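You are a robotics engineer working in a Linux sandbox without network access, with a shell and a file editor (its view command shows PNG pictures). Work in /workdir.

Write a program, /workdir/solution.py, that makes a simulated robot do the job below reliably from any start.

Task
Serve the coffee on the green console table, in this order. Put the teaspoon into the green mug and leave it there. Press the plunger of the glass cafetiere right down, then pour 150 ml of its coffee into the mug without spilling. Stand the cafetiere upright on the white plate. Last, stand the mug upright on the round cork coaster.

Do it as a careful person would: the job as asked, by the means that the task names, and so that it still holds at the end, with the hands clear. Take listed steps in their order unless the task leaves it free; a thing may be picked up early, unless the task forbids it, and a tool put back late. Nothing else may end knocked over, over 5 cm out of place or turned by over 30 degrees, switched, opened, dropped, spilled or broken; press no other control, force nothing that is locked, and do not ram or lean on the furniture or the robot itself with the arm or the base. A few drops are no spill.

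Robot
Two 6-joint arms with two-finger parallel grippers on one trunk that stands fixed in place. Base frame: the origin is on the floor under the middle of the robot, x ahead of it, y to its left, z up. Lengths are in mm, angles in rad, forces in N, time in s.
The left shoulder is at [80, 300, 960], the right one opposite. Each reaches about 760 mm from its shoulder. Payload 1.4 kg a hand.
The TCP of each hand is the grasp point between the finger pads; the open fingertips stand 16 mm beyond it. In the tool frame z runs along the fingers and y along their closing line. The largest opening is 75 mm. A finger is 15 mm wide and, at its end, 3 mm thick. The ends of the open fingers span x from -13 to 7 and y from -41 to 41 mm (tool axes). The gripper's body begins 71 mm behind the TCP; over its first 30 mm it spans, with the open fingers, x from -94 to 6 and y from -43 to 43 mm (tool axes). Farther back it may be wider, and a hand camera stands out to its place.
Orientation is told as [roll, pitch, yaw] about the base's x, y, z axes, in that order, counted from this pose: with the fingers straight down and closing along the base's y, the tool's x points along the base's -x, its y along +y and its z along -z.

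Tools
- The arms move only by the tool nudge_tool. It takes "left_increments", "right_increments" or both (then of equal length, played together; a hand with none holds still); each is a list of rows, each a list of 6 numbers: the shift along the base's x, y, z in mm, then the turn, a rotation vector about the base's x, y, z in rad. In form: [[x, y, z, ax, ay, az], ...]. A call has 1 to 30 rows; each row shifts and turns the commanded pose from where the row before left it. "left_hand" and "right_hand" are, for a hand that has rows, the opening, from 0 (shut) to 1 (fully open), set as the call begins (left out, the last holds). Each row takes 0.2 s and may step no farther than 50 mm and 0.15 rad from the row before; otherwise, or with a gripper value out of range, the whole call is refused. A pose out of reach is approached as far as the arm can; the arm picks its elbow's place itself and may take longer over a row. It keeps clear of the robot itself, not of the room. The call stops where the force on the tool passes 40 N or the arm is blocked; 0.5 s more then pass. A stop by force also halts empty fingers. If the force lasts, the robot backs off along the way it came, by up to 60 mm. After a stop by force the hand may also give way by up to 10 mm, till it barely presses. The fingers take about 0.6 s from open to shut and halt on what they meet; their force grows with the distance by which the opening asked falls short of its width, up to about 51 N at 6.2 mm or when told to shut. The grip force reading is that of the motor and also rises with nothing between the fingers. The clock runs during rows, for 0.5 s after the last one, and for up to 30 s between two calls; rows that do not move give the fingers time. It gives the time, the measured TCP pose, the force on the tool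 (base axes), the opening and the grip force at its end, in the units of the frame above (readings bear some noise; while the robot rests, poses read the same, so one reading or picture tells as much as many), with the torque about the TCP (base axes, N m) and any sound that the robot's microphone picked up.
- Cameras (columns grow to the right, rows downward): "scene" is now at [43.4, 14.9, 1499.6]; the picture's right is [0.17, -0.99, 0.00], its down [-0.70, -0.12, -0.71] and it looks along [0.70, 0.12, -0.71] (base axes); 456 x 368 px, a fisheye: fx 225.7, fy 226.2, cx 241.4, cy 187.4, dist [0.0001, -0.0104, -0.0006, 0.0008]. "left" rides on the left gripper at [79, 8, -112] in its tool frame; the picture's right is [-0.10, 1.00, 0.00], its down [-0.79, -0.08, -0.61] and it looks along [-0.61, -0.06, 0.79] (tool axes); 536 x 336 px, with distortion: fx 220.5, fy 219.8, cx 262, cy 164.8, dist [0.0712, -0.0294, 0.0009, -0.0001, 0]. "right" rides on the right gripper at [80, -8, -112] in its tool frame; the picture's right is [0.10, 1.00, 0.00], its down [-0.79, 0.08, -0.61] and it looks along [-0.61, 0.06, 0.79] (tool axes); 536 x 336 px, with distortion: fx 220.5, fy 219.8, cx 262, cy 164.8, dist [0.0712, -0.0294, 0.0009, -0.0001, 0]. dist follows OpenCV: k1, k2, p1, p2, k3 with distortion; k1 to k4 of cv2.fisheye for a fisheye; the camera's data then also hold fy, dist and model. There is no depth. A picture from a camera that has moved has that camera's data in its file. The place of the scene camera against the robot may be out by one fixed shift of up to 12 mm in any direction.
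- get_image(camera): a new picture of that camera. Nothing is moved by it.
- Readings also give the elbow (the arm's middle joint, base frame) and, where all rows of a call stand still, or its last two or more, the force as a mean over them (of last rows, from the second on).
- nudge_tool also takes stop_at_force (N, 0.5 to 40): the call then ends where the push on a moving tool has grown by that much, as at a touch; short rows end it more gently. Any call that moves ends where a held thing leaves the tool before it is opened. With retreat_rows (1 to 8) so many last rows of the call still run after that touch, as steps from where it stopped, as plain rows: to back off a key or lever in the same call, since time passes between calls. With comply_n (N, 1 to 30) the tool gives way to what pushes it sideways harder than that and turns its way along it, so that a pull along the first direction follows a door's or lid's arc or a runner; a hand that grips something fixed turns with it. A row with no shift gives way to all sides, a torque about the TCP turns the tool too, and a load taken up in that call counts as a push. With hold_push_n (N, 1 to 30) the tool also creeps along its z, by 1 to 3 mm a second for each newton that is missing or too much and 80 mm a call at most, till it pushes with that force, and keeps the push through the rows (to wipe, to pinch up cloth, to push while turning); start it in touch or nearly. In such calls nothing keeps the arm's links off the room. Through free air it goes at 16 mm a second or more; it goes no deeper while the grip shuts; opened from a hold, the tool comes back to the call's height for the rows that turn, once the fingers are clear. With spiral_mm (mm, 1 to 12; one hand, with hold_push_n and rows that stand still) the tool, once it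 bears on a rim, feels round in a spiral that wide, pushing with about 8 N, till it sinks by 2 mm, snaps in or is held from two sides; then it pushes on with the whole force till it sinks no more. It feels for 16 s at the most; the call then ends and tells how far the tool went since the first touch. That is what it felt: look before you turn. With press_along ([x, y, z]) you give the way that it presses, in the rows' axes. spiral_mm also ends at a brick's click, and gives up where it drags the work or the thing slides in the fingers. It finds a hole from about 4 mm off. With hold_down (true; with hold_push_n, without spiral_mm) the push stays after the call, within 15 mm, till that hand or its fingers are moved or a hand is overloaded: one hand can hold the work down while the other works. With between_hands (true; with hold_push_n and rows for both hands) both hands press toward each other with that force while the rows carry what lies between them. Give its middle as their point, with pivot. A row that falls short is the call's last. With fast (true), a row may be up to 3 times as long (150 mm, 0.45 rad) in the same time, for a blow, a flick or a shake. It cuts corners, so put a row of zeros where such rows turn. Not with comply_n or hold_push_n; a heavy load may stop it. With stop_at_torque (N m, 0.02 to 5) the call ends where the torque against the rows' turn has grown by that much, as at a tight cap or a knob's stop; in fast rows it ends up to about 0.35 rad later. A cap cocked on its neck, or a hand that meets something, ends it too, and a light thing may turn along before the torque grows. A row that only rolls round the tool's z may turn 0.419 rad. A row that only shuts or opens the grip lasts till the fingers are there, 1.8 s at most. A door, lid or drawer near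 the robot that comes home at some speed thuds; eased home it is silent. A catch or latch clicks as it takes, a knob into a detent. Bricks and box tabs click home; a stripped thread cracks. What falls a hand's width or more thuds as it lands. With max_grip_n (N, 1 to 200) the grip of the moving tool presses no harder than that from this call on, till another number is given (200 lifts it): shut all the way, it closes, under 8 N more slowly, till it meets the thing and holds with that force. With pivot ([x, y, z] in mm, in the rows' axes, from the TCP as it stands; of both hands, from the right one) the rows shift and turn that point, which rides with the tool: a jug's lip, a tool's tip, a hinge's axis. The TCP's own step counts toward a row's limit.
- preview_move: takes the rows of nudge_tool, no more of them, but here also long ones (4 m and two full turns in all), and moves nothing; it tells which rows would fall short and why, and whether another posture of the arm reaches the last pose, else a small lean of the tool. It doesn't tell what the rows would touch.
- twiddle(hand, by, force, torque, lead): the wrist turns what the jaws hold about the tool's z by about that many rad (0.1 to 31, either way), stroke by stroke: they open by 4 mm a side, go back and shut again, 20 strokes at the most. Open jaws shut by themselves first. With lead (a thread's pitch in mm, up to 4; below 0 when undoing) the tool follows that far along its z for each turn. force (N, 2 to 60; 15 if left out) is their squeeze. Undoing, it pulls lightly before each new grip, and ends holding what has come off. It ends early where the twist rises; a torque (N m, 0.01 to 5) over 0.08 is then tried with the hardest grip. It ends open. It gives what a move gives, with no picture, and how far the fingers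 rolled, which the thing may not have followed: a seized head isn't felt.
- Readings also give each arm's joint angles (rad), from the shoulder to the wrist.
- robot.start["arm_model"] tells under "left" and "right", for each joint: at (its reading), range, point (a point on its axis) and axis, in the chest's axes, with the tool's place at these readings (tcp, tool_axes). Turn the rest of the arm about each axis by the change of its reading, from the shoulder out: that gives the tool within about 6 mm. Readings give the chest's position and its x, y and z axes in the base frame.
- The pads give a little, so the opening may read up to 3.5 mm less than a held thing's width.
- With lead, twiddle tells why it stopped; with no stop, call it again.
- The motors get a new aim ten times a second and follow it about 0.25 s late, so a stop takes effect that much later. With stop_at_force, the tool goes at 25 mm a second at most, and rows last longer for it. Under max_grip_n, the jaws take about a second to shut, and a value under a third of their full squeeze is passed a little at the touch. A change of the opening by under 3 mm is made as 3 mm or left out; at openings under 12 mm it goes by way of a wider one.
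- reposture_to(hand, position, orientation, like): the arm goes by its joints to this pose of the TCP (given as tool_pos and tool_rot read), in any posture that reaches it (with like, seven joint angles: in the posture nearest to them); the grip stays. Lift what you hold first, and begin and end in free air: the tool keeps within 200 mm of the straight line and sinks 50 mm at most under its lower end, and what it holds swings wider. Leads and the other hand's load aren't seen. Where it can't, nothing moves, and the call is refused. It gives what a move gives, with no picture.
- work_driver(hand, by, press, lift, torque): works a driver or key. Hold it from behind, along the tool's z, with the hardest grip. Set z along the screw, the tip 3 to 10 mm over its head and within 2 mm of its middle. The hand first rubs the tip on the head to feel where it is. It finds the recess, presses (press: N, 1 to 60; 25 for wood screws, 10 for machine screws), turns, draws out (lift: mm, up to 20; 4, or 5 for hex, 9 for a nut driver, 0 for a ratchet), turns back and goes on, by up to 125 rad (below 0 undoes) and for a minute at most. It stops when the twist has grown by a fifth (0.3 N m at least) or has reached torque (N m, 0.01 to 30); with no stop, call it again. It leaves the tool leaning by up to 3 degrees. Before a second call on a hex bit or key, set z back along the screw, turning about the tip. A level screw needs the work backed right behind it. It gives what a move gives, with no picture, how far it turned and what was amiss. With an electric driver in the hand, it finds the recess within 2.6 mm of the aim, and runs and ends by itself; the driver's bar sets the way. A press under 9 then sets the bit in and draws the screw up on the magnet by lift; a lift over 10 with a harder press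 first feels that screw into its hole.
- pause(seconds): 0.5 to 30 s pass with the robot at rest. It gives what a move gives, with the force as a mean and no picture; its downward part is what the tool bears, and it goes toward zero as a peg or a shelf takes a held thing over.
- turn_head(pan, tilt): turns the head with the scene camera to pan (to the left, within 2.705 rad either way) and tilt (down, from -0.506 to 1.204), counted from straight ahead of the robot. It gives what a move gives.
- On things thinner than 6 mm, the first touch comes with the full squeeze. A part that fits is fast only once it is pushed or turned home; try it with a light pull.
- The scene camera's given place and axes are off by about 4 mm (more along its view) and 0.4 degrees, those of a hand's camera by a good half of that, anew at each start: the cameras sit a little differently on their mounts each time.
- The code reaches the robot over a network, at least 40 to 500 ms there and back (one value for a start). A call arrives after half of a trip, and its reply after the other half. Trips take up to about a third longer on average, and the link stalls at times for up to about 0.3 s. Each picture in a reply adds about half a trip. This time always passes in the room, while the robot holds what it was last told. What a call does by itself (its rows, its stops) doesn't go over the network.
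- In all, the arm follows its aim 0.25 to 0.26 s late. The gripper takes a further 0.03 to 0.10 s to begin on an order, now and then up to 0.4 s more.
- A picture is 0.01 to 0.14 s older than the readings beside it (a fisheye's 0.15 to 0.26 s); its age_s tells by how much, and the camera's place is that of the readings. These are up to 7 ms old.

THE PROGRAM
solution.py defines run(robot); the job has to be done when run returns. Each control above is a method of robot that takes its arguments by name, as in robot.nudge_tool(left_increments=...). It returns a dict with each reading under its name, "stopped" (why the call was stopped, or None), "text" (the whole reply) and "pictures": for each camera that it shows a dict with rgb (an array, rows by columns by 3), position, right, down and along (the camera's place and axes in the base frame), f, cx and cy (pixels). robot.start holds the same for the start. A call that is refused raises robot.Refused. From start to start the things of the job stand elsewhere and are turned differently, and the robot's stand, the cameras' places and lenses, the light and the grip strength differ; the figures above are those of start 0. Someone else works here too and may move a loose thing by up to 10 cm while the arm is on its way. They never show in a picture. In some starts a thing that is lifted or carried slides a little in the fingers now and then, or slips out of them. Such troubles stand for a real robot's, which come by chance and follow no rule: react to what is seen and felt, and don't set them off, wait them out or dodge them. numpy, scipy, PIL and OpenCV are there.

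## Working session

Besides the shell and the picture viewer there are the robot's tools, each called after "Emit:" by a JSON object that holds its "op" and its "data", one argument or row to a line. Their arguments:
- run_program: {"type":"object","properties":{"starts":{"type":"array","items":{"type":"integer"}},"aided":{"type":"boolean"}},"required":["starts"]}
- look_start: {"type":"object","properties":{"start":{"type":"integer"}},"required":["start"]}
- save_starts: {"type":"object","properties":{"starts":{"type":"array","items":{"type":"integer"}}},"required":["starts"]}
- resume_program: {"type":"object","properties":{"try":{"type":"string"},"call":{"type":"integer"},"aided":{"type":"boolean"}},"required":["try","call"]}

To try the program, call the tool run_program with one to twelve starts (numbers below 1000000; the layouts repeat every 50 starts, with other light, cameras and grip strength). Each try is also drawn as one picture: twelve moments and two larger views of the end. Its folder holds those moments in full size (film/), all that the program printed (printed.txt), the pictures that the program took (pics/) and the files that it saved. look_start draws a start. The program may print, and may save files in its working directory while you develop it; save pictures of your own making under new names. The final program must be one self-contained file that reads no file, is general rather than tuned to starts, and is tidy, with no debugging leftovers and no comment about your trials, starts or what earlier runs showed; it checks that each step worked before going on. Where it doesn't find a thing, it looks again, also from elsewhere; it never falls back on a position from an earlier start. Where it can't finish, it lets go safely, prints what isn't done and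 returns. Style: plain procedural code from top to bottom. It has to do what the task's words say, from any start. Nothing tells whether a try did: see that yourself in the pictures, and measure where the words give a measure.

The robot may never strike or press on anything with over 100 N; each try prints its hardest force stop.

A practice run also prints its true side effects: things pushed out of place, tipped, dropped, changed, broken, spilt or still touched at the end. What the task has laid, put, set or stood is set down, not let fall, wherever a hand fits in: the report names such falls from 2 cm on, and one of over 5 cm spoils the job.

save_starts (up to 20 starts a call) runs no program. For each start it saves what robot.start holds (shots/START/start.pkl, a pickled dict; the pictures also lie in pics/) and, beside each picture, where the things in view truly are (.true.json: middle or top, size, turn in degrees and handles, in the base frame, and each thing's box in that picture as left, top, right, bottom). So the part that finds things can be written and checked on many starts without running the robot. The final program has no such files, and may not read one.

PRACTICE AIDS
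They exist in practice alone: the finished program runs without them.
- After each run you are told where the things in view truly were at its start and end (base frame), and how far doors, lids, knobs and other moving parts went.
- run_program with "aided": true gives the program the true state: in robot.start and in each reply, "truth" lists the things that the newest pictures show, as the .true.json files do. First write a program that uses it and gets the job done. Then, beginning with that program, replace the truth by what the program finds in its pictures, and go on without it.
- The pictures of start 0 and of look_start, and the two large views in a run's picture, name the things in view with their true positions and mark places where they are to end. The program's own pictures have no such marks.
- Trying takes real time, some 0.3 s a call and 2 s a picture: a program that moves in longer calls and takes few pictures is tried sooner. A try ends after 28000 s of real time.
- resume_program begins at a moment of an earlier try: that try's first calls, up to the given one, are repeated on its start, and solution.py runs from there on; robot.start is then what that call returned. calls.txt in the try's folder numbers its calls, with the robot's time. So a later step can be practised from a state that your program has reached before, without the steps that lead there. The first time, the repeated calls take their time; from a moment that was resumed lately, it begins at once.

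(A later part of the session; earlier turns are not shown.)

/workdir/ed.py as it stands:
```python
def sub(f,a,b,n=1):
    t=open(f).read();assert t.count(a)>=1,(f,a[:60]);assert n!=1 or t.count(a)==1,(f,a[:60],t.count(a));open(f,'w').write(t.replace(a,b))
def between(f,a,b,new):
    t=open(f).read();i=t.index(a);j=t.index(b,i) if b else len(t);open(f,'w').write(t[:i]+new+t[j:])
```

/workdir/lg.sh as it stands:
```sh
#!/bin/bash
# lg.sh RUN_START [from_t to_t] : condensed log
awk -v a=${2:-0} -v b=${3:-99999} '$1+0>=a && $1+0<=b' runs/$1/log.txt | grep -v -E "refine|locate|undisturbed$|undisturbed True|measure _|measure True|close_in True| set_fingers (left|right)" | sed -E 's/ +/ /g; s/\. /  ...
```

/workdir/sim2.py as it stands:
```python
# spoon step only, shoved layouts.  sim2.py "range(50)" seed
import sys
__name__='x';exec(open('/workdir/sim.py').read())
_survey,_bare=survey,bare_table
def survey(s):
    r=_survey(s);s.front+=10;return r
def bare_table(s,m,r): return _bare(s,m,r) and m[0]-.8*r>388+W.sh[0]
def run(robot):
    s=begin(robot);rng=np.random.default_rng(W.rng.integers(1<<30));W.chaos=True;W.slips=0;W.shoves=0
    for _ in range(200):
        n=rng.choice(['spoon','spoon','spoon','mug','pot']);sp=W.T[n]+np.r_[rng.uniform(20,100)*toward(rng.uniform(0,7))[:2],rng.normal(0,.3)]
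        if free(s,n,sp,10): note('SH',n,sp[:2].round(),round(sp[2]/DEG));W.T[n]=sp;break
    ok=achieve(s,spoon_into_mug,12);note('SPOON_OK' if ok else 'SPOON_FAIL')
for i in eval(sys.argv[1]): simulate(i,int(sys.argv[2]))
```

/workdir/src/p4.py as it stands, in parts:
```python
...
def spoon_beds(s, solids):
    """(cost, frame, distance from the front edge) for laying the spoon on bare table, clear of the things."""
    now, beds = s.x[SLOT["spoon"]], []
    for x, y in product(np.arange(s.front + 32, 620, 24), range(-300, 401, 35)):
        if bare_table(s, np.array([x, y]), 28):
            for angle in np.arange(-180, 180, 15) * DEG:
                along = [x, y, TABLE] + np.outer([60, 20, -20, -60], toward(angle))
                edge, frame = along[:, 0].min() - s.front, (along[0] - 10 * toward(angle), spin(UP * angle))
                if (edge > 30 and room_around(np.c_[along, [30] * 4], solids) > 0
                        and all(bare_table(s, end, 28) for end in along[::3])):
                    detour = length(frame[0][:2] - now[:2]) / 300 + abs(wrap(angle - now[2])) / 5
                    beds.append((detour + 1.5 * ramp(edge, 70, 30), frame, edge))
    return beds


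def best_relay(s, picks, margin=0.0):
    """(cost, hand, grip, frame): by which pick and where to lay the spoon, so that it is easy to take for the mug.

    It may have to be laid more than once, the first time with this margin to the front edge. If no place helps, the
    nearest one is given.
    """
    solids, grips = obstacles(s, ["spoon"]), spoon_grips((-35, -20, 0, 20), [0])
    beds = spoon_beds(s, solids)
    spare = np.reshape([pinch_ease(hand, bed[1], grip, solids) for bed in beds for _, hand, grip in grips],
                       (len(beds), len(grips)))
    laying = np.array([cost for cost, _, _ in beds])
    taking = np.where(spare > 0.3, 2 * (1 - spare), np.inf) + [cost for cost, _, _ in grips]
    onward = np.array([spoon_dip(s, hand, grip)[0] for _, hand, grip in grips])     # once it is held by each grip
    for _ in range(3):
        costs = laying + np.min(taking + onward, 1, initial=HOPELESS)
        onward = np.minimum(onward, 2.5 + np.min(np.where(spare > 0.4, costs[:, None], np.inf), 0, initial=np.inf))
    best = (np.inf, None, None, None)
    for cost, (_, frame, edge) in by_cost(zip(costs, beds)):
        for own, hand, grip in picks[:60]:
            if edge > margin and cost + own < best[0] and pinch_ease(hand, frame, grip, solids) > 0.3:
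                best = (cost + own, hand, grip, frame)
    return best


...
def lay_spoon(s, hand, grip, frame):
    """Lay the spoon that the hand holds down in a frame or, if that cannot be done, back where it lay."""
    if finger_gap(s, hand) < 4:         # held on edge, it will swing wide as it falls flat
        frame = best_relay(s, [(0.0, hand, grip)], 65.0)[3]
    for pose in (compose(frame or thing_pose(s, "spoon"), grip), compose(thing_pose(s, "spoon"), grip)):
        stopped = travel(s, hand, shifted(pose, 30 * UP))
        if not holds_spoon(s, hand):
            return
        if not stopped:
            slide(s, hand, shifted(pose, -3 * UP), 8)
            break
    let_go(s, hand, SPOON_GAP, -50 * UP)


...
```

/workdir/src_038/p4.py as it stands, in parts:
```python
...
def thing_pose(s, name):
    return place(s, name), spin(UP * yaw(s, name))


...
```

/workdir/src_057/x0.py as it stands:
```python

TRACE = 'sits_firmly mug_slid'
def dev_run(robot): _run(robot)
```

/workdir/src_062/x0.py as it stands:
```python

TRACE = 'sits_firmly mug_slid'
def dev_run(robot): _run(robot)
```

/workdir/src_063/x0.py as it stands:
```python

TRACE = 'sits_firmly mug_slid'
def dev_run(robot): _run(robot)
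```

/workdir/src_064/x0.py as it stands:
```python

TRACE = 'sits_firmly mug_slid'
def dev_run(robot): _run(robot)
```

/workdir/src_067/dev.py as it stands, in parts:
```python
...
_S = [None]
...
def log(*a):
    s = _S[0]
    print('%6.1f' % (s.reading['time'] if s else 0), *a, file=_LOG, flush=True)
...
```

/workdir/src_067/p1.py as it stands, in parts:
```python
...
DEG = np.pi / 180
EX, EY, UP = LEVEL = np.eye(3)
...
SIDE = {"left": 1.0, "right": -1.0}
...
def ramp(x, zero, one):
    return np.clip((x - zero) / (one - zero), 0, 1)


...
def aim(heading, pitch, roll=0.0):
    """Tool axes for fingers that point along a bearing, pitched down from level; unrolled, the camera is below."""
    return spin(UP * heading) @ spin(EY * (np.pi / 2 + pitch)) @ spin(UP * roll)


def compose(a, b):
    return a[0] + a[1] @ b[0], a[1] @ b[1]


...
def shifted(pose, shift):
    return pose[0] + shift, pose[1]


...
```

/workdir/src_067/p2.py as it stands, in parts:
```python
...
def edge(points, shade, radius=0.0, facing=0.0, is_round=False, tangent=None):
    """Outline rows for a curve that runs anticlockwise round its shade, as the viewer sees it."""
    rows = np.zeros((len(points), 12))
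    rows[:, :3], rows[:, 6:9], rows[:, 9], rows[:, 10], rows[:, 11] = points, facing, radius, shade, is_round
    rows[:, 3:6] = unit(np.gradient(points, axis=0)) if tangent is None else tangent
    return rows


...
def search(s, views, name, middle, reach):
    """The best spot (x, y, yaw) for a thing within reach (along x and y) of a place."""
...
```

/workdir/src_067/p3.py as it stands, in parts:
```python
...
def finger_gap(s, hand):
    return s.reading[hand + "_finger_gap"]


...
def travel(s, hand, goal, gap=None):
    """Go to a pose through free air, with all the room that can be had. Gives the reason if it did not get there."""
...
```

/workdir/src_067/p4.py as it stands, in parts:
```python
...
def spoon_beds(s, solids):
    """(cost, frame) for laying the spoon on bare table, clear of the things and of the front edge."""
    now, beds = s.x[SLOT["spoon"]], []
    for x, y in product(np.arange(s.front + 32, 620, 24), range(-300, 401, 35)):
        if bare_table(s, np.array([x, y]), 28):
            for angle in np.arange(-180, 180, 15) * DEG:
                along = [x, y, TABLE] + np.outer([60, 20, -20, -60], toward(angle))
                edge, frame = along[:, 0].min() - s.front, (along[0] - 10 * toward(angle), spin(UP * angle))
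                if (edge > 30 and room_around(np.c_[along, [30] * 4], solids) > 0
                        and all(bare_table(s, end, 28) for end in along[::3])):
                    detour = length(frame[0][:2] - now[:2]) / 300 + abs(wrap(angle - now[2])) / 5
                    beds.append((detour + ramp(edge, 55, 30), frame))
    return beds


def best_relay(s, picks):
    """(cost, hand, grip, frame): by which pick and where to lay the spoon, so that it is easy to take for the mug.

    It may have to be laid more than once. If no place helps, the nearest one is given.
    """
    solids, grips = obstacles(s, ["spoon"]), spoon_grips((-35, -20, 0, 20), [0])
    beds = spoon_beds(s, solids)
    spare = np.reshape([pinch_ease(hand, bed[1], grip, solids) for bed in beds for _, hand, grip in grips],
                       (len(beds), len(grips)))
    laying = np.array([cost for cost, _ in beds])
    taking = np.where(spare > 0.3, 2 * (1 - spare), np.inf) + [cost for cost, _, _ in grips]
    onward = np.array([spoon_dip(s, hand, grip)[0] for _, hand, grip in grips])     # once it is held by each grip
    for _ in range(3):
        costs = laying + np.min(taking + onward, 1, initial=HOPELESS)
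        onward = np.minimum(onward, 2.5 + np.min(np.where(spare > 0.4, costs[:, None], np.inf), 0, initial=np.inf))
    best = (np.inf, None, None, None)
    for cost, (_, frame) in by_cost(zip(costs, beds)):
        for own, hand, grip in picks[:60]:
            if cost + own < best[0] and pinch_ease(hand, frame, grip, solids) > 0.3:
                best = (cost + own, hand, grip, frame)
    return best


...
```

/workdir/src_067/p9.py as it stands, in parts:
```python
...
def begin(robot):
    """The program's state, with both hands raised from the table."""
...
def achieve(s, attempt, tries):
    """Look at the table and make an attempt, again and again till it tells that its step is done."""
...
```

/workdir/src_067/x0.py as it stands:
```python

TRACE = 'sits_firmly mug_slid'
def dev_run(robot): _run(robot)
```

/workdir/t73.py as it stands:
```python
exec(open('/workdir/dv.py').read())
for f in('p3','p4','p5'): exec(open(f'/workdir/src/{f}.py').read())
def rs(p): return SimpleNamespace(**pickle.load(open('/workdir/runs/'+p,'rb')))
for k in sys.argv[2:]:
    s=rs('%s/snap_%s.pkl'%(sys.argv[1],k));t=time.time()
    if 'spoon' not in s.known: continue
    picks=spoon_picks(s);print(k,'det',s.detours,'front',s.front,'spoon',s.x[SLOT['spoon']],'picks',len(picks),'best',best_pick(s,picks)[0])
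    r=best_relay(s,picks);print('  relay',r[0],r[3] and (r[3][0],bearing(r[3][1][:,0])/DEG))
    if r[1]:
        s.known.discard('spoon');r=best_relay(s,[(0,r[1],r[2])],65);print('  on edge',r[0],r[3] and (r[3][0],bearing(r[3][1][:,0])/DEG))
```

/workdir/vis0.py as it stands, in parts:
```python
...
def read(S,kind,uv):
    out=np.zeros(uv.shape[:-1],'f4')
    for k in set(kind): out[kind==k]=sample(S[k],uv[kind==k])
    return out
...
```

```bash
cd /workdir; cat build.sh; ls src; cat src/dev*.py 2>/dev/null | head -80; grep -n "def take" -A3 src/p4.py; cat resume.txt | head
```

```text
#!/bin/bash
# build.sh            -> final ; build.sh exp.py -> dev build with exp.py (defines TRACE, dev_run)
cd /workdir
if [ -z "$1" ]; then cat src/p[1-9].py > solution.py; else cat src/p[1-9].py "$1" src/dev.py > solution.py; fi
python -m py_compile solution.py && wc -l solution.py
collect.py
dev.py
p1.py
p2.py
p3.py
p4.py
p5.py
p6.py
p9.py
x0.py
x1.py
x2.py
x3.py
x4.py
x5.py
x6.py
x7.py
x8.py


# ================================================================ DEV ONLY
import pickle, time, traceback
np.set_printoptions(precision=1, suppress=True, linewidth=200)
_LOG = open('log.txt', 'w')
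_S = [None]
_N = [0]; _moves = []
def log(*a):
    s = _S[0]
    print('%6.1f' % (s.reading['time'] if s else 0), *a, file=_LOG, flush=True)
def _fmt(v):
    if isinstance(v, (bool, np.bool_, str, type(None))): return str(v)
    if isinstance(v, (float, np.floating)): return '%.2f' % v
    if isinstance(v, np.ndarray) and v.size <= 6: return str(v.round(2))
    if isinstance(v, tuple) and len(v) == 2 and isinstance(v[1], np.ndarray) and v[1].shape == (3, 3):
        z, x = v[1][:, 2], v[1][:, 0]
        h, p = np.arctan2(z[1], z[0]), -np.arcsin(z[2]); m = aim(h, p).T @ v[1]
        return '<%s h%.0f p%.0f r%.0f>' % (v[0].round(0), h / DEG, p / DEG, np.arctan2(m[1, 0], m[0, 0]) / DEG)
    if isinstance(v, tuple) and len(v) <= 4: return '(' + ','.join(_fmt(k) for k in v) + ')'
    if isinstance(v, int): return str(v)
    return '_'
_depth = [0]
def _trace(name):
    if name not in globals(): return
    f = globals()[name]
    def g(s, *a, **k):
        _S[0] = s
        log('  ' * _depth[0] + name, *map(_fmt, a), *('%s=%s' % (i, _fmt(j)) for i, j in k.items()))
        _depth[0] += 1
        try: r = f(s, *a, **k)
        finally: _depth[0] -= 1
        if r is not None: log('  ' * _depth[0] + '->', name, _fmt(r))
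        return r
    globals()[name] = g
_follow, _refine, _take, _support = follow, refine, take, support
def follow(s, hand, poses, weights=None, *c, **o):
    _S[0] = s
    r = _follow(s, hand, poses, weights, *c, **o)
    t = true_pose(s, hand); R = s.reading; A = s.arm[hand]; q = joints_for(hand, poses[-1])
    _moves.append((hand, len(poses), q, true_joints(s, hand), A.way.copy(), A.trim.copy(), sag(hand, q, A.weight, A.centre), A.weight, s.held, R[hand + '_finger_gap'], R['time']))
    log('  ' * _depth[0] + '.', hand[0], len(poses), _fmt(poses[-1]), 'err', t[0] - poses[-1][0], turn_between(poses[-1][1], t[1]) / DEG,
        'lag %.0f' % length(read_pose(R, hand)[0] - s.arm[hand].command[0]), 'F', R[hand + '_force'], 'gap', R[hand + '_finger_gap'], R[hand + '_gripper_force'],
        'w%.1f' % s.arm[hand].weight, r or '', R.get('sound') or '')
    return r
_views = []
def take(s, camera):
    v = _take(s, camera); _N[0] += 1; v.n = _N[0]
    _views.append((camera, v.picture, {k: u for k, u in s.reading.items() if k != 'pictures'}, s.x.copy(), s.cov.copy(), set(s.known), s.knob, dict(s.base), dict(held=s.held, slant=dict(s.slant), clutter=s.clutter, lean=s.lean, arm={h: SimpleNamespace(**{k: u for k, u in vars(s.arm[h]).items() if k != 'view'}) for h in SIDE}, goals={h: s.arm[h].goal for h in SIDE})))
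    log('  ' * _depth[0] + 'pic', len(_views) - 1, camera)
    return v
def refine(s, view, names):
    x0 = s.x.copy(); _refine(s, view, names); d = s.x - x0
    log('  ' * _depth[0] + 'refine', view.name, ' '.join('%s %s/%.2f' % (n[:3], (d[SLOT[n]] / [1, 1, DEG]), _support(s, [view], n, s.x[SLOT[n]])) for n in names),
        s.x[SLOT[view.name]] / DEG if view.name != 'scene' else '')
def where(s):
    log('AT', ' '.join('%s %s' % (n, s.x[SLOT[n]] / [1, 1, DEG]) for n in sorted(s.known)), 'knob', s.knob, 'lean', s.lean and round(s.lean / DEG), 'ml %.0f' % s.poured)
def snap(s, tag):
    where(s)
    d = {k: v for k, v in vars(s).items() if k != 'robot'}
    pickle.dump(d, open('snap_%s.pkl' % tag, 'wb')); log('SNAP', tag, 'calls', s.robot.n)
class _Count:
    def __init__(self, r): self.r, self.n, self.start, self.Refused = r, 0, r.start, r.Refused
    def __getattr__(self, k):
        def f(**a):
            self.n += 1; return getattr(self.r, k)(**a)
        return f
def restore(robot, path):
    s = SimpleNamespace(robot=robot, **{'put_at': np.nan, **pickle.load(open('/workdir/runs/' + path, 'rb'))}); _S[0] = s; return s
for _n in '''undisturbed measure close_in travel set_fingers pinch_spoon draw_spoon lay_spoon dip_spoon spoon_into_mug locate let_go press_plunger take_knob push_home knob_height twist_pot move_mug set_down mug_onto_coaster place_mug has_moved lift_mug peep pour_on take_pot fill_mug stand_on release pour_coffee pot_onto_plate'''.split() + TRACE.split(): _trace(_n)
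_survey, _K = survey, [0]
def survey(s):
    r = _survey(s); _K[0] += 1; snap(s, str(_K[0])); return r
_ml, _part, _lean = coffee_in_mug, find_part, spoon_lean
def coffee_in_mug(s, v, m):
    r = _ml(s, v, m); log('  ' * _depth[0] + 'ML %.0f' % r, 'tilt %.1f' % (np.arccos(held_frame(s, 'right')[1][2, 2]) / DEG) if s.held else ''); return r
def find_part(s, v, n, *a):
    r = _part(s, v, n, *a); log('  ' * _depth[0] + 'part', n, r[0], '%.2f' % r[1]); return r
def spoon_lean(s, v, m):
    r = _lean(s, v, m); log('  ' * _depth[0] + 'LEAN', r and round(r / DEG)); return r
10:def take(s, camera):
11-    return make_view(s, camera, s.robot.get_image(camera=camera)["pictures"][camera])
12-
13-
4 7 3
```

```bash
cd /workdir; tail -12 src/dev.py; cat > src/x9.py <<'EOF'

TRACE = 'best_relay'
_slide = slide
def dev_run(robot):
    global slide
    pics = {h: robot.get_image(camera=h) for h in SIDE}
    robot.start = dict(pics['right'], pictures={h: pics[h]['pictures'][h] for h in SIDE})
    slide = lambda *a, **k: None
    s = begin(robot); _S[0] = s
    slide = _slide
    print(achieve(s, spoon_into_mug, 10))
EOF
./build.sh src/x9.py
```

```text
_run = run
def run(robot):
    robot = _Count(robot)
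    try: dev_run(robot)
    except Exception:
        log(traceback.format_exc()); print(traceback.format_exc()[-400:])
    finally:
        if _S[0]: where(_S[0]); pickle.dump((_views, _S[0].mount), open('views.pkl', 'wb')); pickle.dump(_moves, open('moves.pkl', 'wb'))
_mt = cv2.matchTemplate
def _match(a, b, m):
    r = _mt(a, b, m); log('  ' * _depth[0] + 'LIKE %.2f' % r.max(), np.array(np.unravel_index(np.argmax(r), r.shape)) - 6); return r
cv2.matchTemplate = _match
2111 solution.py
```

Emit:
{"op": "resume_program", "data": {
  "try": "068_start234",
  "call": 17
}}

```text
start 234: the program ran to its end; ended at 51 s after 2 calls; force stops 0; side effects: none; picture: runs/075_start234/film.png
truly, at the start (base frame, mm): teaspoon middle [465.0, 106.0, 919.0], turned -97.0 degrees; green mug middle [573.0, 152.0, 962.0], turned -171.0 degrees; cafetiere plunger middle [605.0, -11.0, 1115.0], slid to 0.2 (shut 0.0, open 118.0); cafetiere middle [632.0, -3.0, 996.0], turned 17.0 degrees; side plate middle [542.0, -269.0, 922.0], turned 175.0 degrees; coaster middle [559.0, 365.0, 915.0], turned 78.0 degrees; left console drawer middle [597.0, 226.0, 808.0], slid to 0.0 (shut 0.0, open 270.0); right console drawer middle [597.0, -407.0, 808.0], slid to 0.0 (shut 0.0, open 270.0); fork middle [648.0, 227.0, 798.0], turned -180.0 degrees; middle console drawer middle [597.0, -90.0, 808.0], slid to 0.0 (shut 0.0, open 270.0); colander middle [640.0, 245.0, 604.0], turned -145.0 degrees
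truly, at the end (base frame, mm): teaspoon middle [517.0, 65.0, 919.0], turned -103.0 degrees; green mug middle [573.0, 152.0, 962.0], turned -171.0 degrees; cafetiere plunger middle [605.0, -11.0, 1115.0], slid to 0.2 (shut 0.0, open 118.0); cafetiere middle [632.0, -3.0, 996.0], turned 17.0 degrees; side plate middle [542.0, -269.0, 922.0], turned 175.0 degrees; coaster middle [559.0, 365.0, 915.0], turned 78.0 degrees; right console drawer middle [597.0, -407.0, 808.0], slid to 0.0 (shut 0.0, open 270.0); blender dial middle [691.0, -518.0, 986.0], turned to 0.0 degrees (shut 0.0, open 90.0); left console drawer middle [597.0, 226.0, 808.0], slid to 0.0 (shut 0.0, open 270.0)
truly, parts that move: cafetiere plunger slides from 0 (shut) to 118 (open) mm: 0.2 at the start, 0.2 to 0.2 on the way, 0.2 at the end; left console drawer slides from 0 (shut) to 270 (open) mm: 0 at the start, 0 to 0 on the way, 0 at the end; right console drawer slides from 0 (shut) to 270 (open) mm: 0 at the start, 0 to 0 on the way, 0 at the end; middle console drawer slides from 0 (shut) to 270 (open) mm: 0 at the start, 0 to 0 on the way, 0 at the end; blender dial turns from 0 (shut) to 90 (open) degrees: 0 at the start, 0 to 0 on the way, 0 at the end
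e "solution.py", line 2017, in dev_run
    s = begin(robot); _S[0] = s
  File "solution.py", line 1966, in begin
    pose = read_pose(start, hand)
  File "solution.py", line 152, in read_pose
    rotation = Rotation.from_euler("xyz", reading[hand + "_tool_rot"]).as_matrix() @ np.diag([-1.0, 1.0, -1.0])
                                          ~~~~~~~^^^^^^^^^^^^^^^^^^^^
KeyError: 'left_tool_rot'
```

```bash
cd /workdir; sed -i "s/robot.start = dict(pics\['right'\], /robot.start = dict(robot.pause(seconds=0.5), /" src/x9.py; ./build.sh src/x9.py
```

```text
2111 solution.py
```

Emit:
{"op": "resume_program", "data": {
  "try": "068_start234",
  "call": 17
}}

```text
start 234: the program ran to its end; ended at 233 s after 87 calls; force stops 0; side effects: none; picture: runs/076_start234/film.png
truly, at the start (base frame, mm): teaspoon middle [465.0, 106.0, 919.0], turned -97.0 degrees; green mug middle [573.0, 152.0, 962.0], turned -171.0 degrees; cafetiere plunger middle [605.0, -11.0, 1115.0], slid to 0.2 (shut 0.0, open 118.0); cafetiere middle [632.0, -3.0, 996.0], turned 17.0 degrees; side plate middle [542.0, -269.0, 922.0], turned 175.0 degrees; coaster middle [559.0, 365.0, 915.0], turned 78.0 degrees; left console drawer middle [597.0, 226.0, 808.0], slid to 0.0 (shut 0.0, open 270.0); right console drawer middle [597.0, -407.0, 808.0], slid to 0.0 (shut 0.0, open 270.0); fork middle [648.0, 227.0, 798.0], turned -180.0 degrees; middle console drawer middle [597.0, -90.0, 808.0], slid to 0.0 (shut 0.0, open 270.0); colander middle [640.0, 245.0, 604.0], turned -145.0 degrees
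truly, at the end (base frame, mm): teaspoon middle [611.0, 160.0, 981.0], turned -168.0 degrees; green mug middle [573.0, 152.0, 962.0], turned -171.0 degrees; cafetiere plunger middle [605.0, -11.0, 1115.0], slid to 0.2 (shut 0.0, open 118.0); cafetiere middle [632.0, -3.0, 996.0], turned 17.0 degrees; side plate middle [542.0, -269.0, 922.0], turned 175.0 degrees; coaster middle [559.0, 365.0, 915.0], turned 78.0 degrees; cafetiere lid middle [605.0, -11.0, 1094.0], turned 17.0 degrees; egg middle [785.0, 47.0, 968.0], turned 180.0 degrees; egg middle [785.0, -8.0, 968.0], turned 180.0 degrees; egg rack middle [812.0, 75.0, 933.0], turned -180.0 degrees; left console drawer middle [597.0, 226.0, 808.0], slid to 0.0 (shut 0.0, open 270.0); egg middle [839.0, -8.0, 968.0], turned -180.0 degrees; egg middle [839.0, -63.0, 968.0], turned -180.0 degrees; right console drawer middle [597.0, -407.0, 808.0], slid to 0.0 (shut 0.0, open 270.0); blender dial middle [691.0, -518.0, 986.0], turned to 0.0 degrees (shut 0.0, open 90.0); middle console drawer middle [597.0, -90.0, 808.0], slid to 0.0 (shut 0.0, open 270.0)
truly, parts that move: cafetiere plunger slides from 0 (shut) to 118 (open) mm: 0.2 at the start, 0.2 to 0.2 on the way, 0.2 at the end; left console drawer slides from 0 (shut) to 270 (open) mm: 0 at the start, 0 to 0 on the way, 0 at the end; right console drawer slides from 0 (shut) to 270 (open) mm: 0 at the start, 0 to 0 on the way, 0 at the end; middle console drawer slides from 0 (shut) to 270 (open) mm: 0 at the start, 0 to 0 on the way, 0 at the end; blender dial turns from 0 (shut) to 90 (open) degrees: 0 at the start, 0 to 0 on the way, 0 at the end
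True
```

```bash
cd /workdir; W=190 ./lg.sh 076_start234 | grep -v -E "pic |refine" | cut -c1-190 | head -90
```

```text
 54.6 AT coaster [558 366.1 -4] mug [592.1 154.1 -172.1] plate [540.2 -269.7 -0.1] pot [603.5 -12.5 17.2] spoon [508.1 17.8 -100.2] knob 327.0 lean None ml 0
 54.6 SNAP 1 calls 9
 54.6 spoon_into_mug
 54.6 draw_spoon
 54.6 -> draw_spoon False
 54.6 best_relay _
 54.6 -> best_relay (4.29,left,<[-72 -3 16] h50 p74 r51>,<[467 70 912] h0 p-90 r-90>)
 54.6 pinch_spoon left <[-72 -3 16] h50 p74 r51>
 54.6 close_in left spoon <[-72 -3 16] h50 p74 r51> _ 26.00
 54.6 travel left <[518 125 972] h-50 p74 r51> 26.00
 80.5  l 34 <[518 125 972] h-50 p74 r51> err [1.1 0.2 3.3] [-0.7 -0.6 -0.4] lag 5 F [-0.2,0.6,0.7] gap 25.9 0.0 w0.0 
 83.6  l 3 <[517 90 944] h-51 p74 r51> err [-0.7 -0.3 2.4] [-0.5 -0.2 -0.3] lag 9 F [-1.8,1.6,0.0] gap 25.9 0.0 w0.0 
 84.5  l 1 <[517 90 944] h-51 p74 r51> err [-1 -0 -1.4] [0 0.2 -0.4] lag 3 F [-9.5,5.0,-2.8] gap 25.9 0.0 w0.0 
 86.5  l 6 <[517 90 918] h-51 p74 r51> err [-1 0 7.9] [-0.2 -0.6 -0.4] lag 10 F [4.3,-2.1,5.2] gap 25.9 0.1 w0.0 
 88.0 -> set_fingers 1.60
 88.0 -> pinch_spoon True
 89.6  l 4 <[517 90 953] h-51 p74 r51> err [-1.2 2.1 -1.5] [-0.1 0.2 -0] lag 4 F [-7.3,2.4,-4.1] gap 1.6 54.7 w0.0 
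 89.6 lay_spoon left <[-72 -3 16] h50 p74 r51> <[467 70 912] h0 p-90 r-90>
 89.6 best_relay _ 65.00
 89.6 -> best_relay (inf,None,None,None)
 89.6 travel left <[517 90 958] h-51 p74 r51>
 92.6  l 1 <[517 90 958] h-51 p74 r51> err [-1.6 0.1 2] [-0.1 0.1 -0.2] lag 4 F [-2.3,0.8,-2.2] gap 1.6 55.0 w0.0 
 94.3  l 5 <[517 90 925] h-51 p74 r51> err [-1.7 -0.5 2.7] [-0.2 -0.1 -0.3] lag 2 F [7.1,-3.4,2.0] gap 1.6 54.6 w0.0 
 94.3 let_go left 26.00 [-0 -0 -50]
 95.3  l 1 <[517 90 925] h-51 p74 r51> err [0.2 -1.3 3.4] [-0.4 -0.4 -0.2] lag 5 F [-8.4,5.1,-3.1] gap 1.6 55.0 w0.0 
 96.9 -> set_fingers 25.70
 98.4  l 4 <[508 101 974] h-51 p74 r51> err [-1.1 0.5 -2.3] [0.1 0.3 -0.6] lag 8 F [-0.5,0.7,-2.5] gap 25.7 0.1 w0.0 
 98.4 -> spoon_into_mug False
 98.4 travel left <[310 410 1100] h-25 p38 r0> gap=0
 107.5  l 37 <[310 410 1100] h-25 p38 r-0> err [-1.1 0.7 -0.1] [0.2 -0.8 -0.1] lag 1 F [1.1,0.0,0.2] gap 0.0 42.3 w0.0 
 107.5 AT coaster [556.2 368.4 -4] mug [589.1 156.5 -172] plate [537.1 -267.8 -0.3] pot [601.6 -10.2 17.1] spoon [481.8 28 -118.6] knob 327.0 lean None ml 0
 107.5 SNAP 2 calls 29
 107.5 spoon_into_mug
 107.5 best_relay _
 107.5 -> best_relay (3.64,left,<[-66 -3 16] h130 p74 r129>,<[462 70 912] h0 p-90 r-90>)
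 107.5 pinch_spoon left <[-66 -3 16] h130 p74 r129>
 107.5 close_in left spoon <[-66 -3 16] h130 p74 r129> _ 26.00
 107.5 travel left <[515 112 982] h12 p74 r129> 26.00
 121.9  l 36 <[515 112 982] h12 p74 r129> err [1.1 -1.9 3.6] [-0.9 -0.3 -0.8] lag 4 F [-9.4,5.8,-3.9] gap 25.9 0.1 w0.0 
 125.5  l 4 <[512 86 944] h11 p74 r129> err [-0.9 -0.1 1.4] [-0.4 -0.1 -0.4] lag 7 F [4.7,-1.7,2.4] gap 25.9 0.0 w0.0 
 127.4  l 6 <[512 86 918] h11 p74 r129> err [-0.3 0.2 10.3] [0.3 -1 -0.4] lag 16 F [4.9,-3.7,8.0] gap 25.9 0.2 w0.0 
 129.0 -> set_fingers 1.90
 129.0 -> pinch_spoon True
 130.6  l 4 <[512 86 953] h11 p74 r129> err [-1.9 1.4 2.8] [-0.5 0.1 -0.3] lag 5 F [-5.3,4.7,-2.6] gap 1.9 55.2 w0.0 
 130.6 lay_spoon left <[-66 -3 16] h130 p74 r129> <[462 70 912] h0 p-90 r-90>
 130.6 best_relay _ 65.00
 130.6 -> best_relay (inf,None,None,None)
 130.6 travel left <[512 86 958] h11 p74 r129>
 134.0  l 1 <[512 86 958] h11 p74 r129> err [-2 -0.4 2.4] [-0.2 0.2 -0.4] lag 4 F [1.3,-0.3,1.4] gap 1.9 55.0 w0.0 
 135.8  l 5 <[512 86 925] h11 p74 r129> err [-0.5 -0.5 2.8] [-0.1 -0.2 -0.3] lag 1 F [-0.9,1.0,1.3] gap 1.9 55.1 w0.0 
 135.8 let_go left 26.00 [-0 -0 -50]
 136.7  l 1 <[512 86 925] h11 p74 r129> err [0.5 -2.1 3.3] [-0.2 -0.4 -0.5] lag 4 F [-10.7,7.1,-3.2] gap 1.9 54.8 w0.0 
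 138.2 -> set_fingers 25.90
 139.8  l 4 <[499 84 973] h11 p74 r129> err [-1.7 -0.4 -2.4] [0.2 0.5 -0.5] lag 9 F [-0.6,0.2,-2.5] gap 25.9 0.0 w0.0 
 139.8 -> spoon_into_mug False
 139.8 travel left <[310 410 1100] h-25 p38 r0> gap=0
 148.8  l 36 <[310 410 1100] h-25 p38 r-0> err [-0.2 0.6 1.4] [0.6 -0.8 -0.3] lag 1 F [2.0,2.4,5.6] gap 0.0 42.3 w0.0 
 148.8 AT coaster [555.3 368.3 -4] mug [588 156.7 -171.9] plate [536.2 -266.8 -0.4] pot [600.3 -9.1 17.5] spoon [460.6 42.9 -146.3] knob 327.0 lean None ml 0
 148.8 SNAP 3 calls 48
 148.8 spoon_into_mug
 148.8 best_relay _
 148.8 -> best_relay (5.69,left,<[-55 -3 16] h160 p58 r157>,<[462 175 912] h0 p-90 r-90>)
 148.8 pinch_spoon left <[-55 -3 16] h160 p58 r157>
 148.8 close_in left spoon <[-55 -3 16] h160 p58 r157> _ 26.00
 148.8 travel left <[507 88 987] h14 p58 r157> 26.00
 164.8  l 31 <[507 88 987] h14 p58 r157> err [-1.2 -0.4 -1] [0.1 0.6 -0.6] lag 6 F [-0.1,-0.1,1.2] gap 25.9 0.1 w0.0 
 168.2  l 3 <[505 76 944] h15 p58 r157> err [-1 -1.5 2.6] [-0.4 0.3 -0.9] lag 8 F [-1.8,1.7,2.9] gap 25.9 0.0 w0.0 
 169.2  l 1 <[505 76 944] h15 p58 r157> err [0.1 -0.7 0.1] [-0.1 0.2 -0.1] lag 3 F [-6.1,6.3,-2.3] gap 25.9 0.0 w0.0 
 171.1  l 6 <[505 76 918] h15 p58 r157> err [0.1 1.7 12] [1.1 -1.1 0.6] lag 20 F [-0.2,-2.0,5.4] gap 26.2 0.7 w0.0 
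 172.7 -> set_fingers 5.70
 172.7 -> pinch_spoon True
 174.3  l 4 <[505 76 953] h15 p58 r157> err [-1.3 2 -5.9] [1.1 1.2 0] lag 9 F [1.3,-2.2,-2.6] gap 5.7 55.0 w0.0 
 174.3 lay_spoon left <[-55 -3 16] h160 p58 r157> <[462 175 912] h0 p-90 r-90>
 174.3 travel left <[459 230 958] h70 p58 r157>
 178.0  l 13 <[459 230 958] h70 p58 r157> err [-2.6 0.9 1.6] [-0.3 0.8 -0.5] lag 7 F [3.3,-2.4,1.8] gap 5.7 54.7 w0.0 
 179.7  l 5 <[459 230 925] h70 p58 r157> err [-0.4 2.2 6] [0.2 -0.3 -0.3] lag 11 F [1.4,-1.8,2.8] gap 5.7 55.4 w0.0 
 179.7 let_go left 26.00 [-0 -0 -50]
 180.8  l 1 <[459 230 925] h70 p58 r157> err [-0.2 1.2 6.2] [0.1 -0.4 -0.3] lag 9 F [1.0,-1.4,1.6] gap 5.7 55.3 w0.0 
 182.3 -> set_fingers 25.90
 183.9  l 4 <[450 205 967] h70 p58 r157> err [-2.7 -0.7 3.3] [-0.3 0.2 -0.5] lag 5 F [-4.5,5.2,-2.4] gap 25.9 0.1 w0.0 
 183.9 -> spoon_into_mug False
 183.9 travel left <[310 410 1100] h-25 p38 r0> gap=0
 191.8  l 31 <[310 410 1100] h-25 p38 r-0> err [-1.9 -1.1 -0.2] [0.2 -0.5 -0.3] lag 2 F [1.2,2.8,1.8] gap 0.0 42.4 w0.0 
 191.8 AT coaster [554.8 368 -4] mug [587.4 156.5 -171.9] plate [536.7 -266.9 -0.6] pot [600 -8.9 17.5] spoon [461.6 175.1 -91] knob 327.0 lean None ml 0
 191.8 SNAP 4 calls 68
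 191.8 spoon_into_mug
 191.8 pinch_spoon left <[-81 -2 16] h90 p84 r-90>
 191.8 close_in left spoon <[-81 -2 16] h90 p84 r-90> _ 26.00
 191.8 travel left <[457 226 978] h-1 p84 r-90> 26.00
 201.8  l 26 <[457 226 978] h-1 p84 r-90> err [-1.9 -1.5 2.9] [0.8 -0 -0.6] lag 4 F [-5.0,1.3,-2.7] gap 25.9 0.0 w0.0 
```

```bash
cd /workdir; cat > e.py <<'EOF'
from ed import *
f='src/p4.py'
sub(f,'''    """(cost, frame, distance from the front edge) for laying the spoon on bare table, clear of the things."""''',
'''    """(cost, frame) for laying the spoon on bare table, clear of the things and of the front edge."""''')
sub(f,"ramp(edge, 70, 30), frame, edge)","ramp(edge, 70, 30), frame)")
sub(f,'''    It may have to be laid more than once, the first time with this margin to the front edge. If no place helps, the
    nearest one is given.
''','''    It may have to be laid more than once, the first time with this margin between its bowl and the front edge. If no
    place helps, the nearest one is given.
''')
sub(f,"np.array([cost for cost, _, _ in beds])","np.array([cost for cost, _ in beds])")
sub(f,"for cost, (_, frame, edge) in by_cost","for cost, (_, frame) in by_cost")
sub(f,"if edge > margin and cost + own < best[0] and pinch_ease","if cost + own < best[0] and frame[0][0] > s.front + margin and pinch_ease")
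sub(f,"[(0.0, hand, grip)], 65.0)","[(0.0, hand, grip)], 75.0)")
sub(f,"held on edge, it will swing wide as it falls flat","held on edge, its bowl will roll aside as it falls flat")
EOF
export OMP_NUM_THREADS=1 OPENBLAS_NUM_THREADS=1
PYTHONPATH=/workdir python e.py; sed -i 's/,65)/,75)/' t73.py
(python t73.py 064_start202 1 2 3 > o1.txt 2>&1 &  python t73.py 076_start234 1 2 3 > o2.txt 2>&1; wait); cat o1.txt o2.txt; awk 'length>120' src/p*.py
```

```text
1 det 0 front 445.0 spoon [534.24 -72.94   0.82] picks 23 best inf
  relay 7.165955693767788 (array([477., 170., 912.]), np.float64(90.0))
  on edge 100.43724484111353 (array([616.3,   5. , 912. ]), np.float64(29.999999999999996))
2 det 1 front 445.0 spoon [534.82 -71.84   0.82] picks 23 best inf
  relay 4.3359750680860065 (array([501., -40., 912.]), np.float64(90.0))
  on edge inf None
3 det 2 front 445.0 spoon [534.38 -71.34   0.82] picks 23 best inf
  relay 8.808366214188887 (array([599.,  15., 912.]), np.float64(0.0))
  on edge 7.808366214188887 (array([599.,  15., 912.]), np.float64(0.0))
1 det 0 front 435.0 spoon [508.11  17.76  -1.75] picks 5 best inf
  relay 4.28518993431315 (array([467.,  70., 912.]), np.float64(-90.0))
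  on edge 8.495066175937167 (array([550.36, 259.64, 912.  ]), np.float64(-45.0))
2 det 1 front 430.0 spoon [481.8   27.97  -2.07] picks 13 best inf
  relay 3.6429931600008927 (array([462.,  70., 912.]), np.float64(-90.0))
  on edge inf None
3 det 2 front 430.0 spoon [460.64  42.89  -2.55] picks 14 best inf
  relay 5.691808138577796 (array([462., 175., 912.]), np.float64(-90.0))
  on edge inf None
```

```bash
cd /workdir; cat > t74.py <<'EOF'
import re,glob,collections
exec(open('/workdir/dv.py').read())
R=collections.defaultdict(list)
for f in sorted(glob.glob('runs/0[4-7]*/log.txt')):
    L=open(f).read().split('\n');cur=None
    for l in L:
        m=re.search(r'  pinch_spoon (\w+) <\[(.*?)\] h(-?\d+) p(-?\d+) r(-?\d+)>',l) 
        if m and '->' not in l:
            a=aim(*(float(m.group(i))*DEG for i in(3,4,5)));cant=np.arcsin(a[2,1])/DEG;slant=np.arcsin(a[0,2])/DEG
            cur=(round(abs(cant)/6)*6,round(slant/10)*10,m.group(2).split()[0])
        m=re.search(r'-> set_fingers ([\d.]+)',l)
        if m and cur: R[cur[0]].append((cur[1],float(m.group(1))));cur=None
for k in sorted(R): 
    g=np.array([v[1] for v in R[k]]);print(k,len(g),'edge',(g<4).sum(),sorted(v for v in R[k] if v[1]<6.2 or k>6))
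EOF
python t74.py
```

```text
0 47 edge 2 [(-20, 5.4), (20, 1.4), (20, 1.4)]
6 60 edge 4 [(-30, 5.8), (-10, 1.5), (-10, 1.6), (0, 1.4), (0, 1.6), (40, 5.9), (40, 6.1), (40, 6.1)]
12 14 edge 2 [(-30, 5.7), (-10, 1.9), (-10, 6.0), (-10, 6.3), (-10, 6.3), (0, 6.1), (0, 6.2), (0, 6.3), (0, 6.5), (0, 6.5), (0, 6.5), (10, 1.6), (40, 5.7), (40, 5.7)]
18 9 edge 5 [(-10, 1.5), (-10, 1.7), (-10, 1.8), (-10, 5.6), (-10, 5.6), (-10, 5.8), (0, 1.6), (0, 1.8), (0, 6.2)]
```

```bash
cd /workdir; cat > e.py <<'EOF'
from ed import *
f='src/p4.py'
sub(f,"def best_relay(s, picks, margin=0.0):","def best_relay(s, picks, least_x=0.0):")
sub(f,'''    It may have to be laid more than once, the first time with this margin between its bowl and the front edge. If no
    place helps, the nearest one is given.
''','''    It may have to be laid more than once, the first time with its bowl beyond least_x. If no place helps, the nearest
    one is given.
''')
sub(f,"frame[0][0] > s.front + margin and","frame[0][0] > least_x and")
between(f,"    if finger_gap(s, hand) < 4: ","        stopped = travel(s, hand, shifted(pose, 30 * UP))",'''    before = thing_pose(s, "spoon")
    if finger_gap(s, hand) < 4:         # held on edge, its bowl will roll aside as it falls flat
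        frame = best_relay(s, [(0.0, hand, grip)], min(s.front + 75, before[0][0]))[3]
    for pose in (compose(frame or before, grip), compose(before, grip)):
''')
EOF
export OMP_NUM_THREADS=1 OPENBLAS_NUM_THREADS=1
PYTHONPATH=/workdir python e.py; sed -i "s/,75)/,min(s.front+75,s.x[SLOT['spoon']][0]))/" t73.py
(python t73.py 064_start202 1 2 3 > o1.txt 2>&1 &  python t73.py 076_start234 1 2 3 > o2.txt 2>&1; wait); cat o1.txt o2.txt; awk 'length>120' src/p*.py; diff src_067/p4.py src/p4.py
```

```text
1 det 0 front 445.0 spoon [534.24 -72.94   0.82] picks 23 best inf
  relay 7.165955693767788 (array([477., 170., 912.]), np.float64(90.0))
  on edge 100.43724484111353 (array([616.3,   5. , 912. ]), np.float64(29.999999999999996))
2 det 1 front 445.0 spoon [534.82 -71.84   0.82] picks 23 best inf
  relay 4.3359750680860065 (array([501., -40., 912.]), np.float64(90.0))
  on edge inf None
3 det 2 front 445.0 spoon [534.38 -71.34   0.82] picks 23 best inf
  relay 8.808366214188887 (array([599.,  15., 912.]), np.float64(0.0))
  on edge 7.808366214188887 (array([599.,  15., 912.]), np.float64(0.0))
1 det 0 front 435.0 spoon [508.11  17.76  -1.75] picks 5 best inf
  relay 4.28518993431315 (array([467.,  70., 912.]), np.float64(-90.0))
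  on edge 8.495066175937167 (array([550.36, 259.64, 912.  ]), np.float64(-45.0))
2 det 1 front 430.0 spoon [481.8   27.97  -2.07] picks 13 best inf
  relay 3.6429931600008927 (array([462.,  70., 912.]), np.float64(-90.0))
  on edge 2.9683962053043276 (array([498.94, 211.7 , 912.  ]), np.float64(-75.0))
3 det 2 front 430.0 spoon [460.64  42.89  -2.55] picks 14 best inf
  relay 5.691808138577796 (array([462., 175., 912.]), np.float64(-90.0))
  on edge 3.976772576655467 (array([462., 175., 912.]), np.float64(-90.0))
397c397
<                     beds.append((detour + ramp(edge, 55, 30), frame))
---
>                     beds.append((detour + 1.5 * ramp(edge, 70, 30), frame))
401c401
< def best_relay(s, picks):
---
> def best_relay(s, picks, least_x=0.0):
404c404,405
<     It may have to be laid more than once. If no place helps, the nearest one is given.
---
>     It may have to be laid more than once, the first time with its bowl beyond least_x. If no place helps, the nearest
>     one is given.
419c420
<             if cost + own < best[0] and pinch_ease(hand, frame, grip, solids) > 0.3:
---
>             if cost + own < best[0] and frame[0][0] > least_x and pinch_ease(hand, frame, grip, solids) > 0.3:
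475,476c476,480
<     """Lay the spoon that the hand holds down in a frame or, if the way there is barred, back where it lay."""
<     for pose in (compose(frame, grip), compose(thing_pose(s, "spoon"), grip)):
---
>     """Lay the spoon that the hand holds down in a frame or, if that cannot be done, back where it lay."""
>     before = thing_pose(s, "spoon")
>     if finger_gap(s, hand) < 4:         # held on edge, its bowl will roll aside as it falls flat
>         frame = best_relay(s, [(0.0, hand, grip)], min(s.front + 75, before[0][0]))[3]
>     for pose in (compose(frame or before, grip), compose(before, grip)):
501c505
<     lay_spoon(s, hand, grip, best_relay(s, [(0.0, hand, grip)])[3] or thing_pose(s, "spoon"))
---
>     lay_spoon(s, hand, grip, best_relay(s, [(0.0, hand, grip)])[3])
512c516
<         if relay[0] + 1.0 + s.detours < min(cost, 8.0 + 5 * s.detours):
---
>         if relay[0] + 1.0 + s.detours < min(cost, 9.0 + 5 * s.detours):
```

```bash
cd /workdir; export OMP_NUM_THREADS=1 OPENBLAS_NUM_THREADS=1; ./build.sh; head -30 sim.py | cut -c1-200; tail -3 s2a.txt | cut -c1-200; (timeout 560 python sim2.py "range(0,50,2)" 1 > s2c.txt 2>&1 & timeout 560 python sim2.py "range(1,50,2)" 1 > s2d.txt 2>&1; wait); cat s2c.txt s2d.txt | grep -c SPOON_OK;  cat s2c.txt s2d.txt | grep -v SPOON_OK | cut -c1-250 | head
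```

```text
2009 solution.py
# kinematic whole-program simulation with stubbed vision.  sim.py "range(50)" [chaos seed]
exec(open('/workdir/dv.py').read());exec(open('/workdir/src/p9.py').read())
import traceback,os,warnings;warnings.simplefilter('ignore')
VERB=int(os.environ.get('V',0))
class W: pass
def table_shift(T):
    for k,y in(('middle',-140),('left',176),('right',-457)):
        if k+' console drawer' in T: c=T[k+' console drawer']['centre'];return np.array([c[0]-547,c[1]-y])
def foot_at(y):
    y=y-W.sh[1]
    return W.sh[0]+np.select([y>460,y>215,y>-235,y>-450,y>-740],[999,830,710,635,670],999)
def true_clutter():
    ys=np.arange(-660,680,40.);return np.array([(min(920,foot_at(y-18),foot_at(y+18))+35,y,35,TABLE+240,0) for y in ys])
def bare_table(s,m,r):
    P=m[:2]+np.vstack([k*r*toward(np.arange(12)*np.pi/6)[:,:2] for k in(.5,1)])
    ok=(P[:,0]>380+W.sh[0])&(P[:,0]<foot_at(P[:,1]))&(P[:,1]<460+W.sh[1])
    for n,rr in(('plate',100),('coaster',50)): ok&=length(P-W.T[n][:2])>rr
    return ok.mean()>.85
def note(*a):
    W.notes.append(' '.join(map(str,a)))
    if VERB: print(*a,flush=True)
def setr(s,hand,pose,gap=None):
    r=s.reading=dict(s.reading);r[hand+'_tool_pos']=pose[0];r[hand+'_tool_rot']=Rotation.from_matrix(pose[1]@np.diag([-1.,1,-1])).as_euler('xyz');r['stopped']=None;r[hand+'_gripper_force']=50
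    if gap is not None: r[hand+'_finger_gap']=gap
def true_solids(s,ign):
    t=SimpleNamespace(known=set(W.T)-({'spoon'} if W.lean is not None or W.held=='spoon' else set()),x=s.x,knob=W.knob,lean=W.lean,clutter=true_clutter())
    return obstacles(t,ign,W.T)
def follow(s,hand,poses,weights=None,creeping=False,**o):
    arm=s.arm[hand];caller=[f.name for f in traceback.extract_stack()][::-1];trav='travel' in caller[:2]
    if hand+'_hand' in o: setr(s,hand,read_pose(s.reading,hand),75*o[hand+'_hand'])
44 FAIL r234 s2 10s SH spoon [591. 169.] 4|Pinf|R3.6|relay|P2.1|SPOON_OK
46 FAIL r142 s1 3s SH spoon [433. 237.] 137|P1.4|SPOON_OK
48 FAIL r241 s2 12s SH spoon [459. 135.] 176|P4.7|R2.4|relay|P0.1|SPOON_OK
50
```

```bash
cd /workdir; cp -r src src_076; ./build.sh src/x0.py; cat sm.sh
```

```text
2104 solution.py
#!/bin/bash
# one-line summary of a run's events
for r in "$@"; do echo -n "${r#runs/}: "; grep -v "refine\|pic " $r/log.txt | awk '
/-> (undisturbed|measure|close_in|sits_firmly|lift_mug|take_pot|pinch_spoon|take_knob|peep|twist_pot) False/{printf "!%s@%d ", $3, $1}
/-> has_moved True/{printf "MOVED@%d ", $1}
/stopped|blocked/{ if ($2==".") printf "STOP(%s)@%d ", ($0 ~ /left the tool/ ? "left" : ($0 ~ /blocked/ ? "blocked" : "force")), $1}
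/LIKE/{if ($3<0.45) printf "L%s ", $3}
/-> mug_slid/{printf "m%d ", $4}
$2=="move_mug"{printf "mv "} $2=="twist_pot"{printf "tw "} $2=="lay_spoon"{printf "lay "} $2=="dip_spoon"{printf "dip "} $2=="draw_spoon"{printf "draw "} $2=="fill_mug"{printf "FILL "} $2=="push_home"{printf "push "}
/LEAN None/{printf "nolean "}
/thud|crack/{printf "thud@%d ", $1}
/ AT /{ml=$NF} END{print "ml" ml, "t" $1}'; done
```

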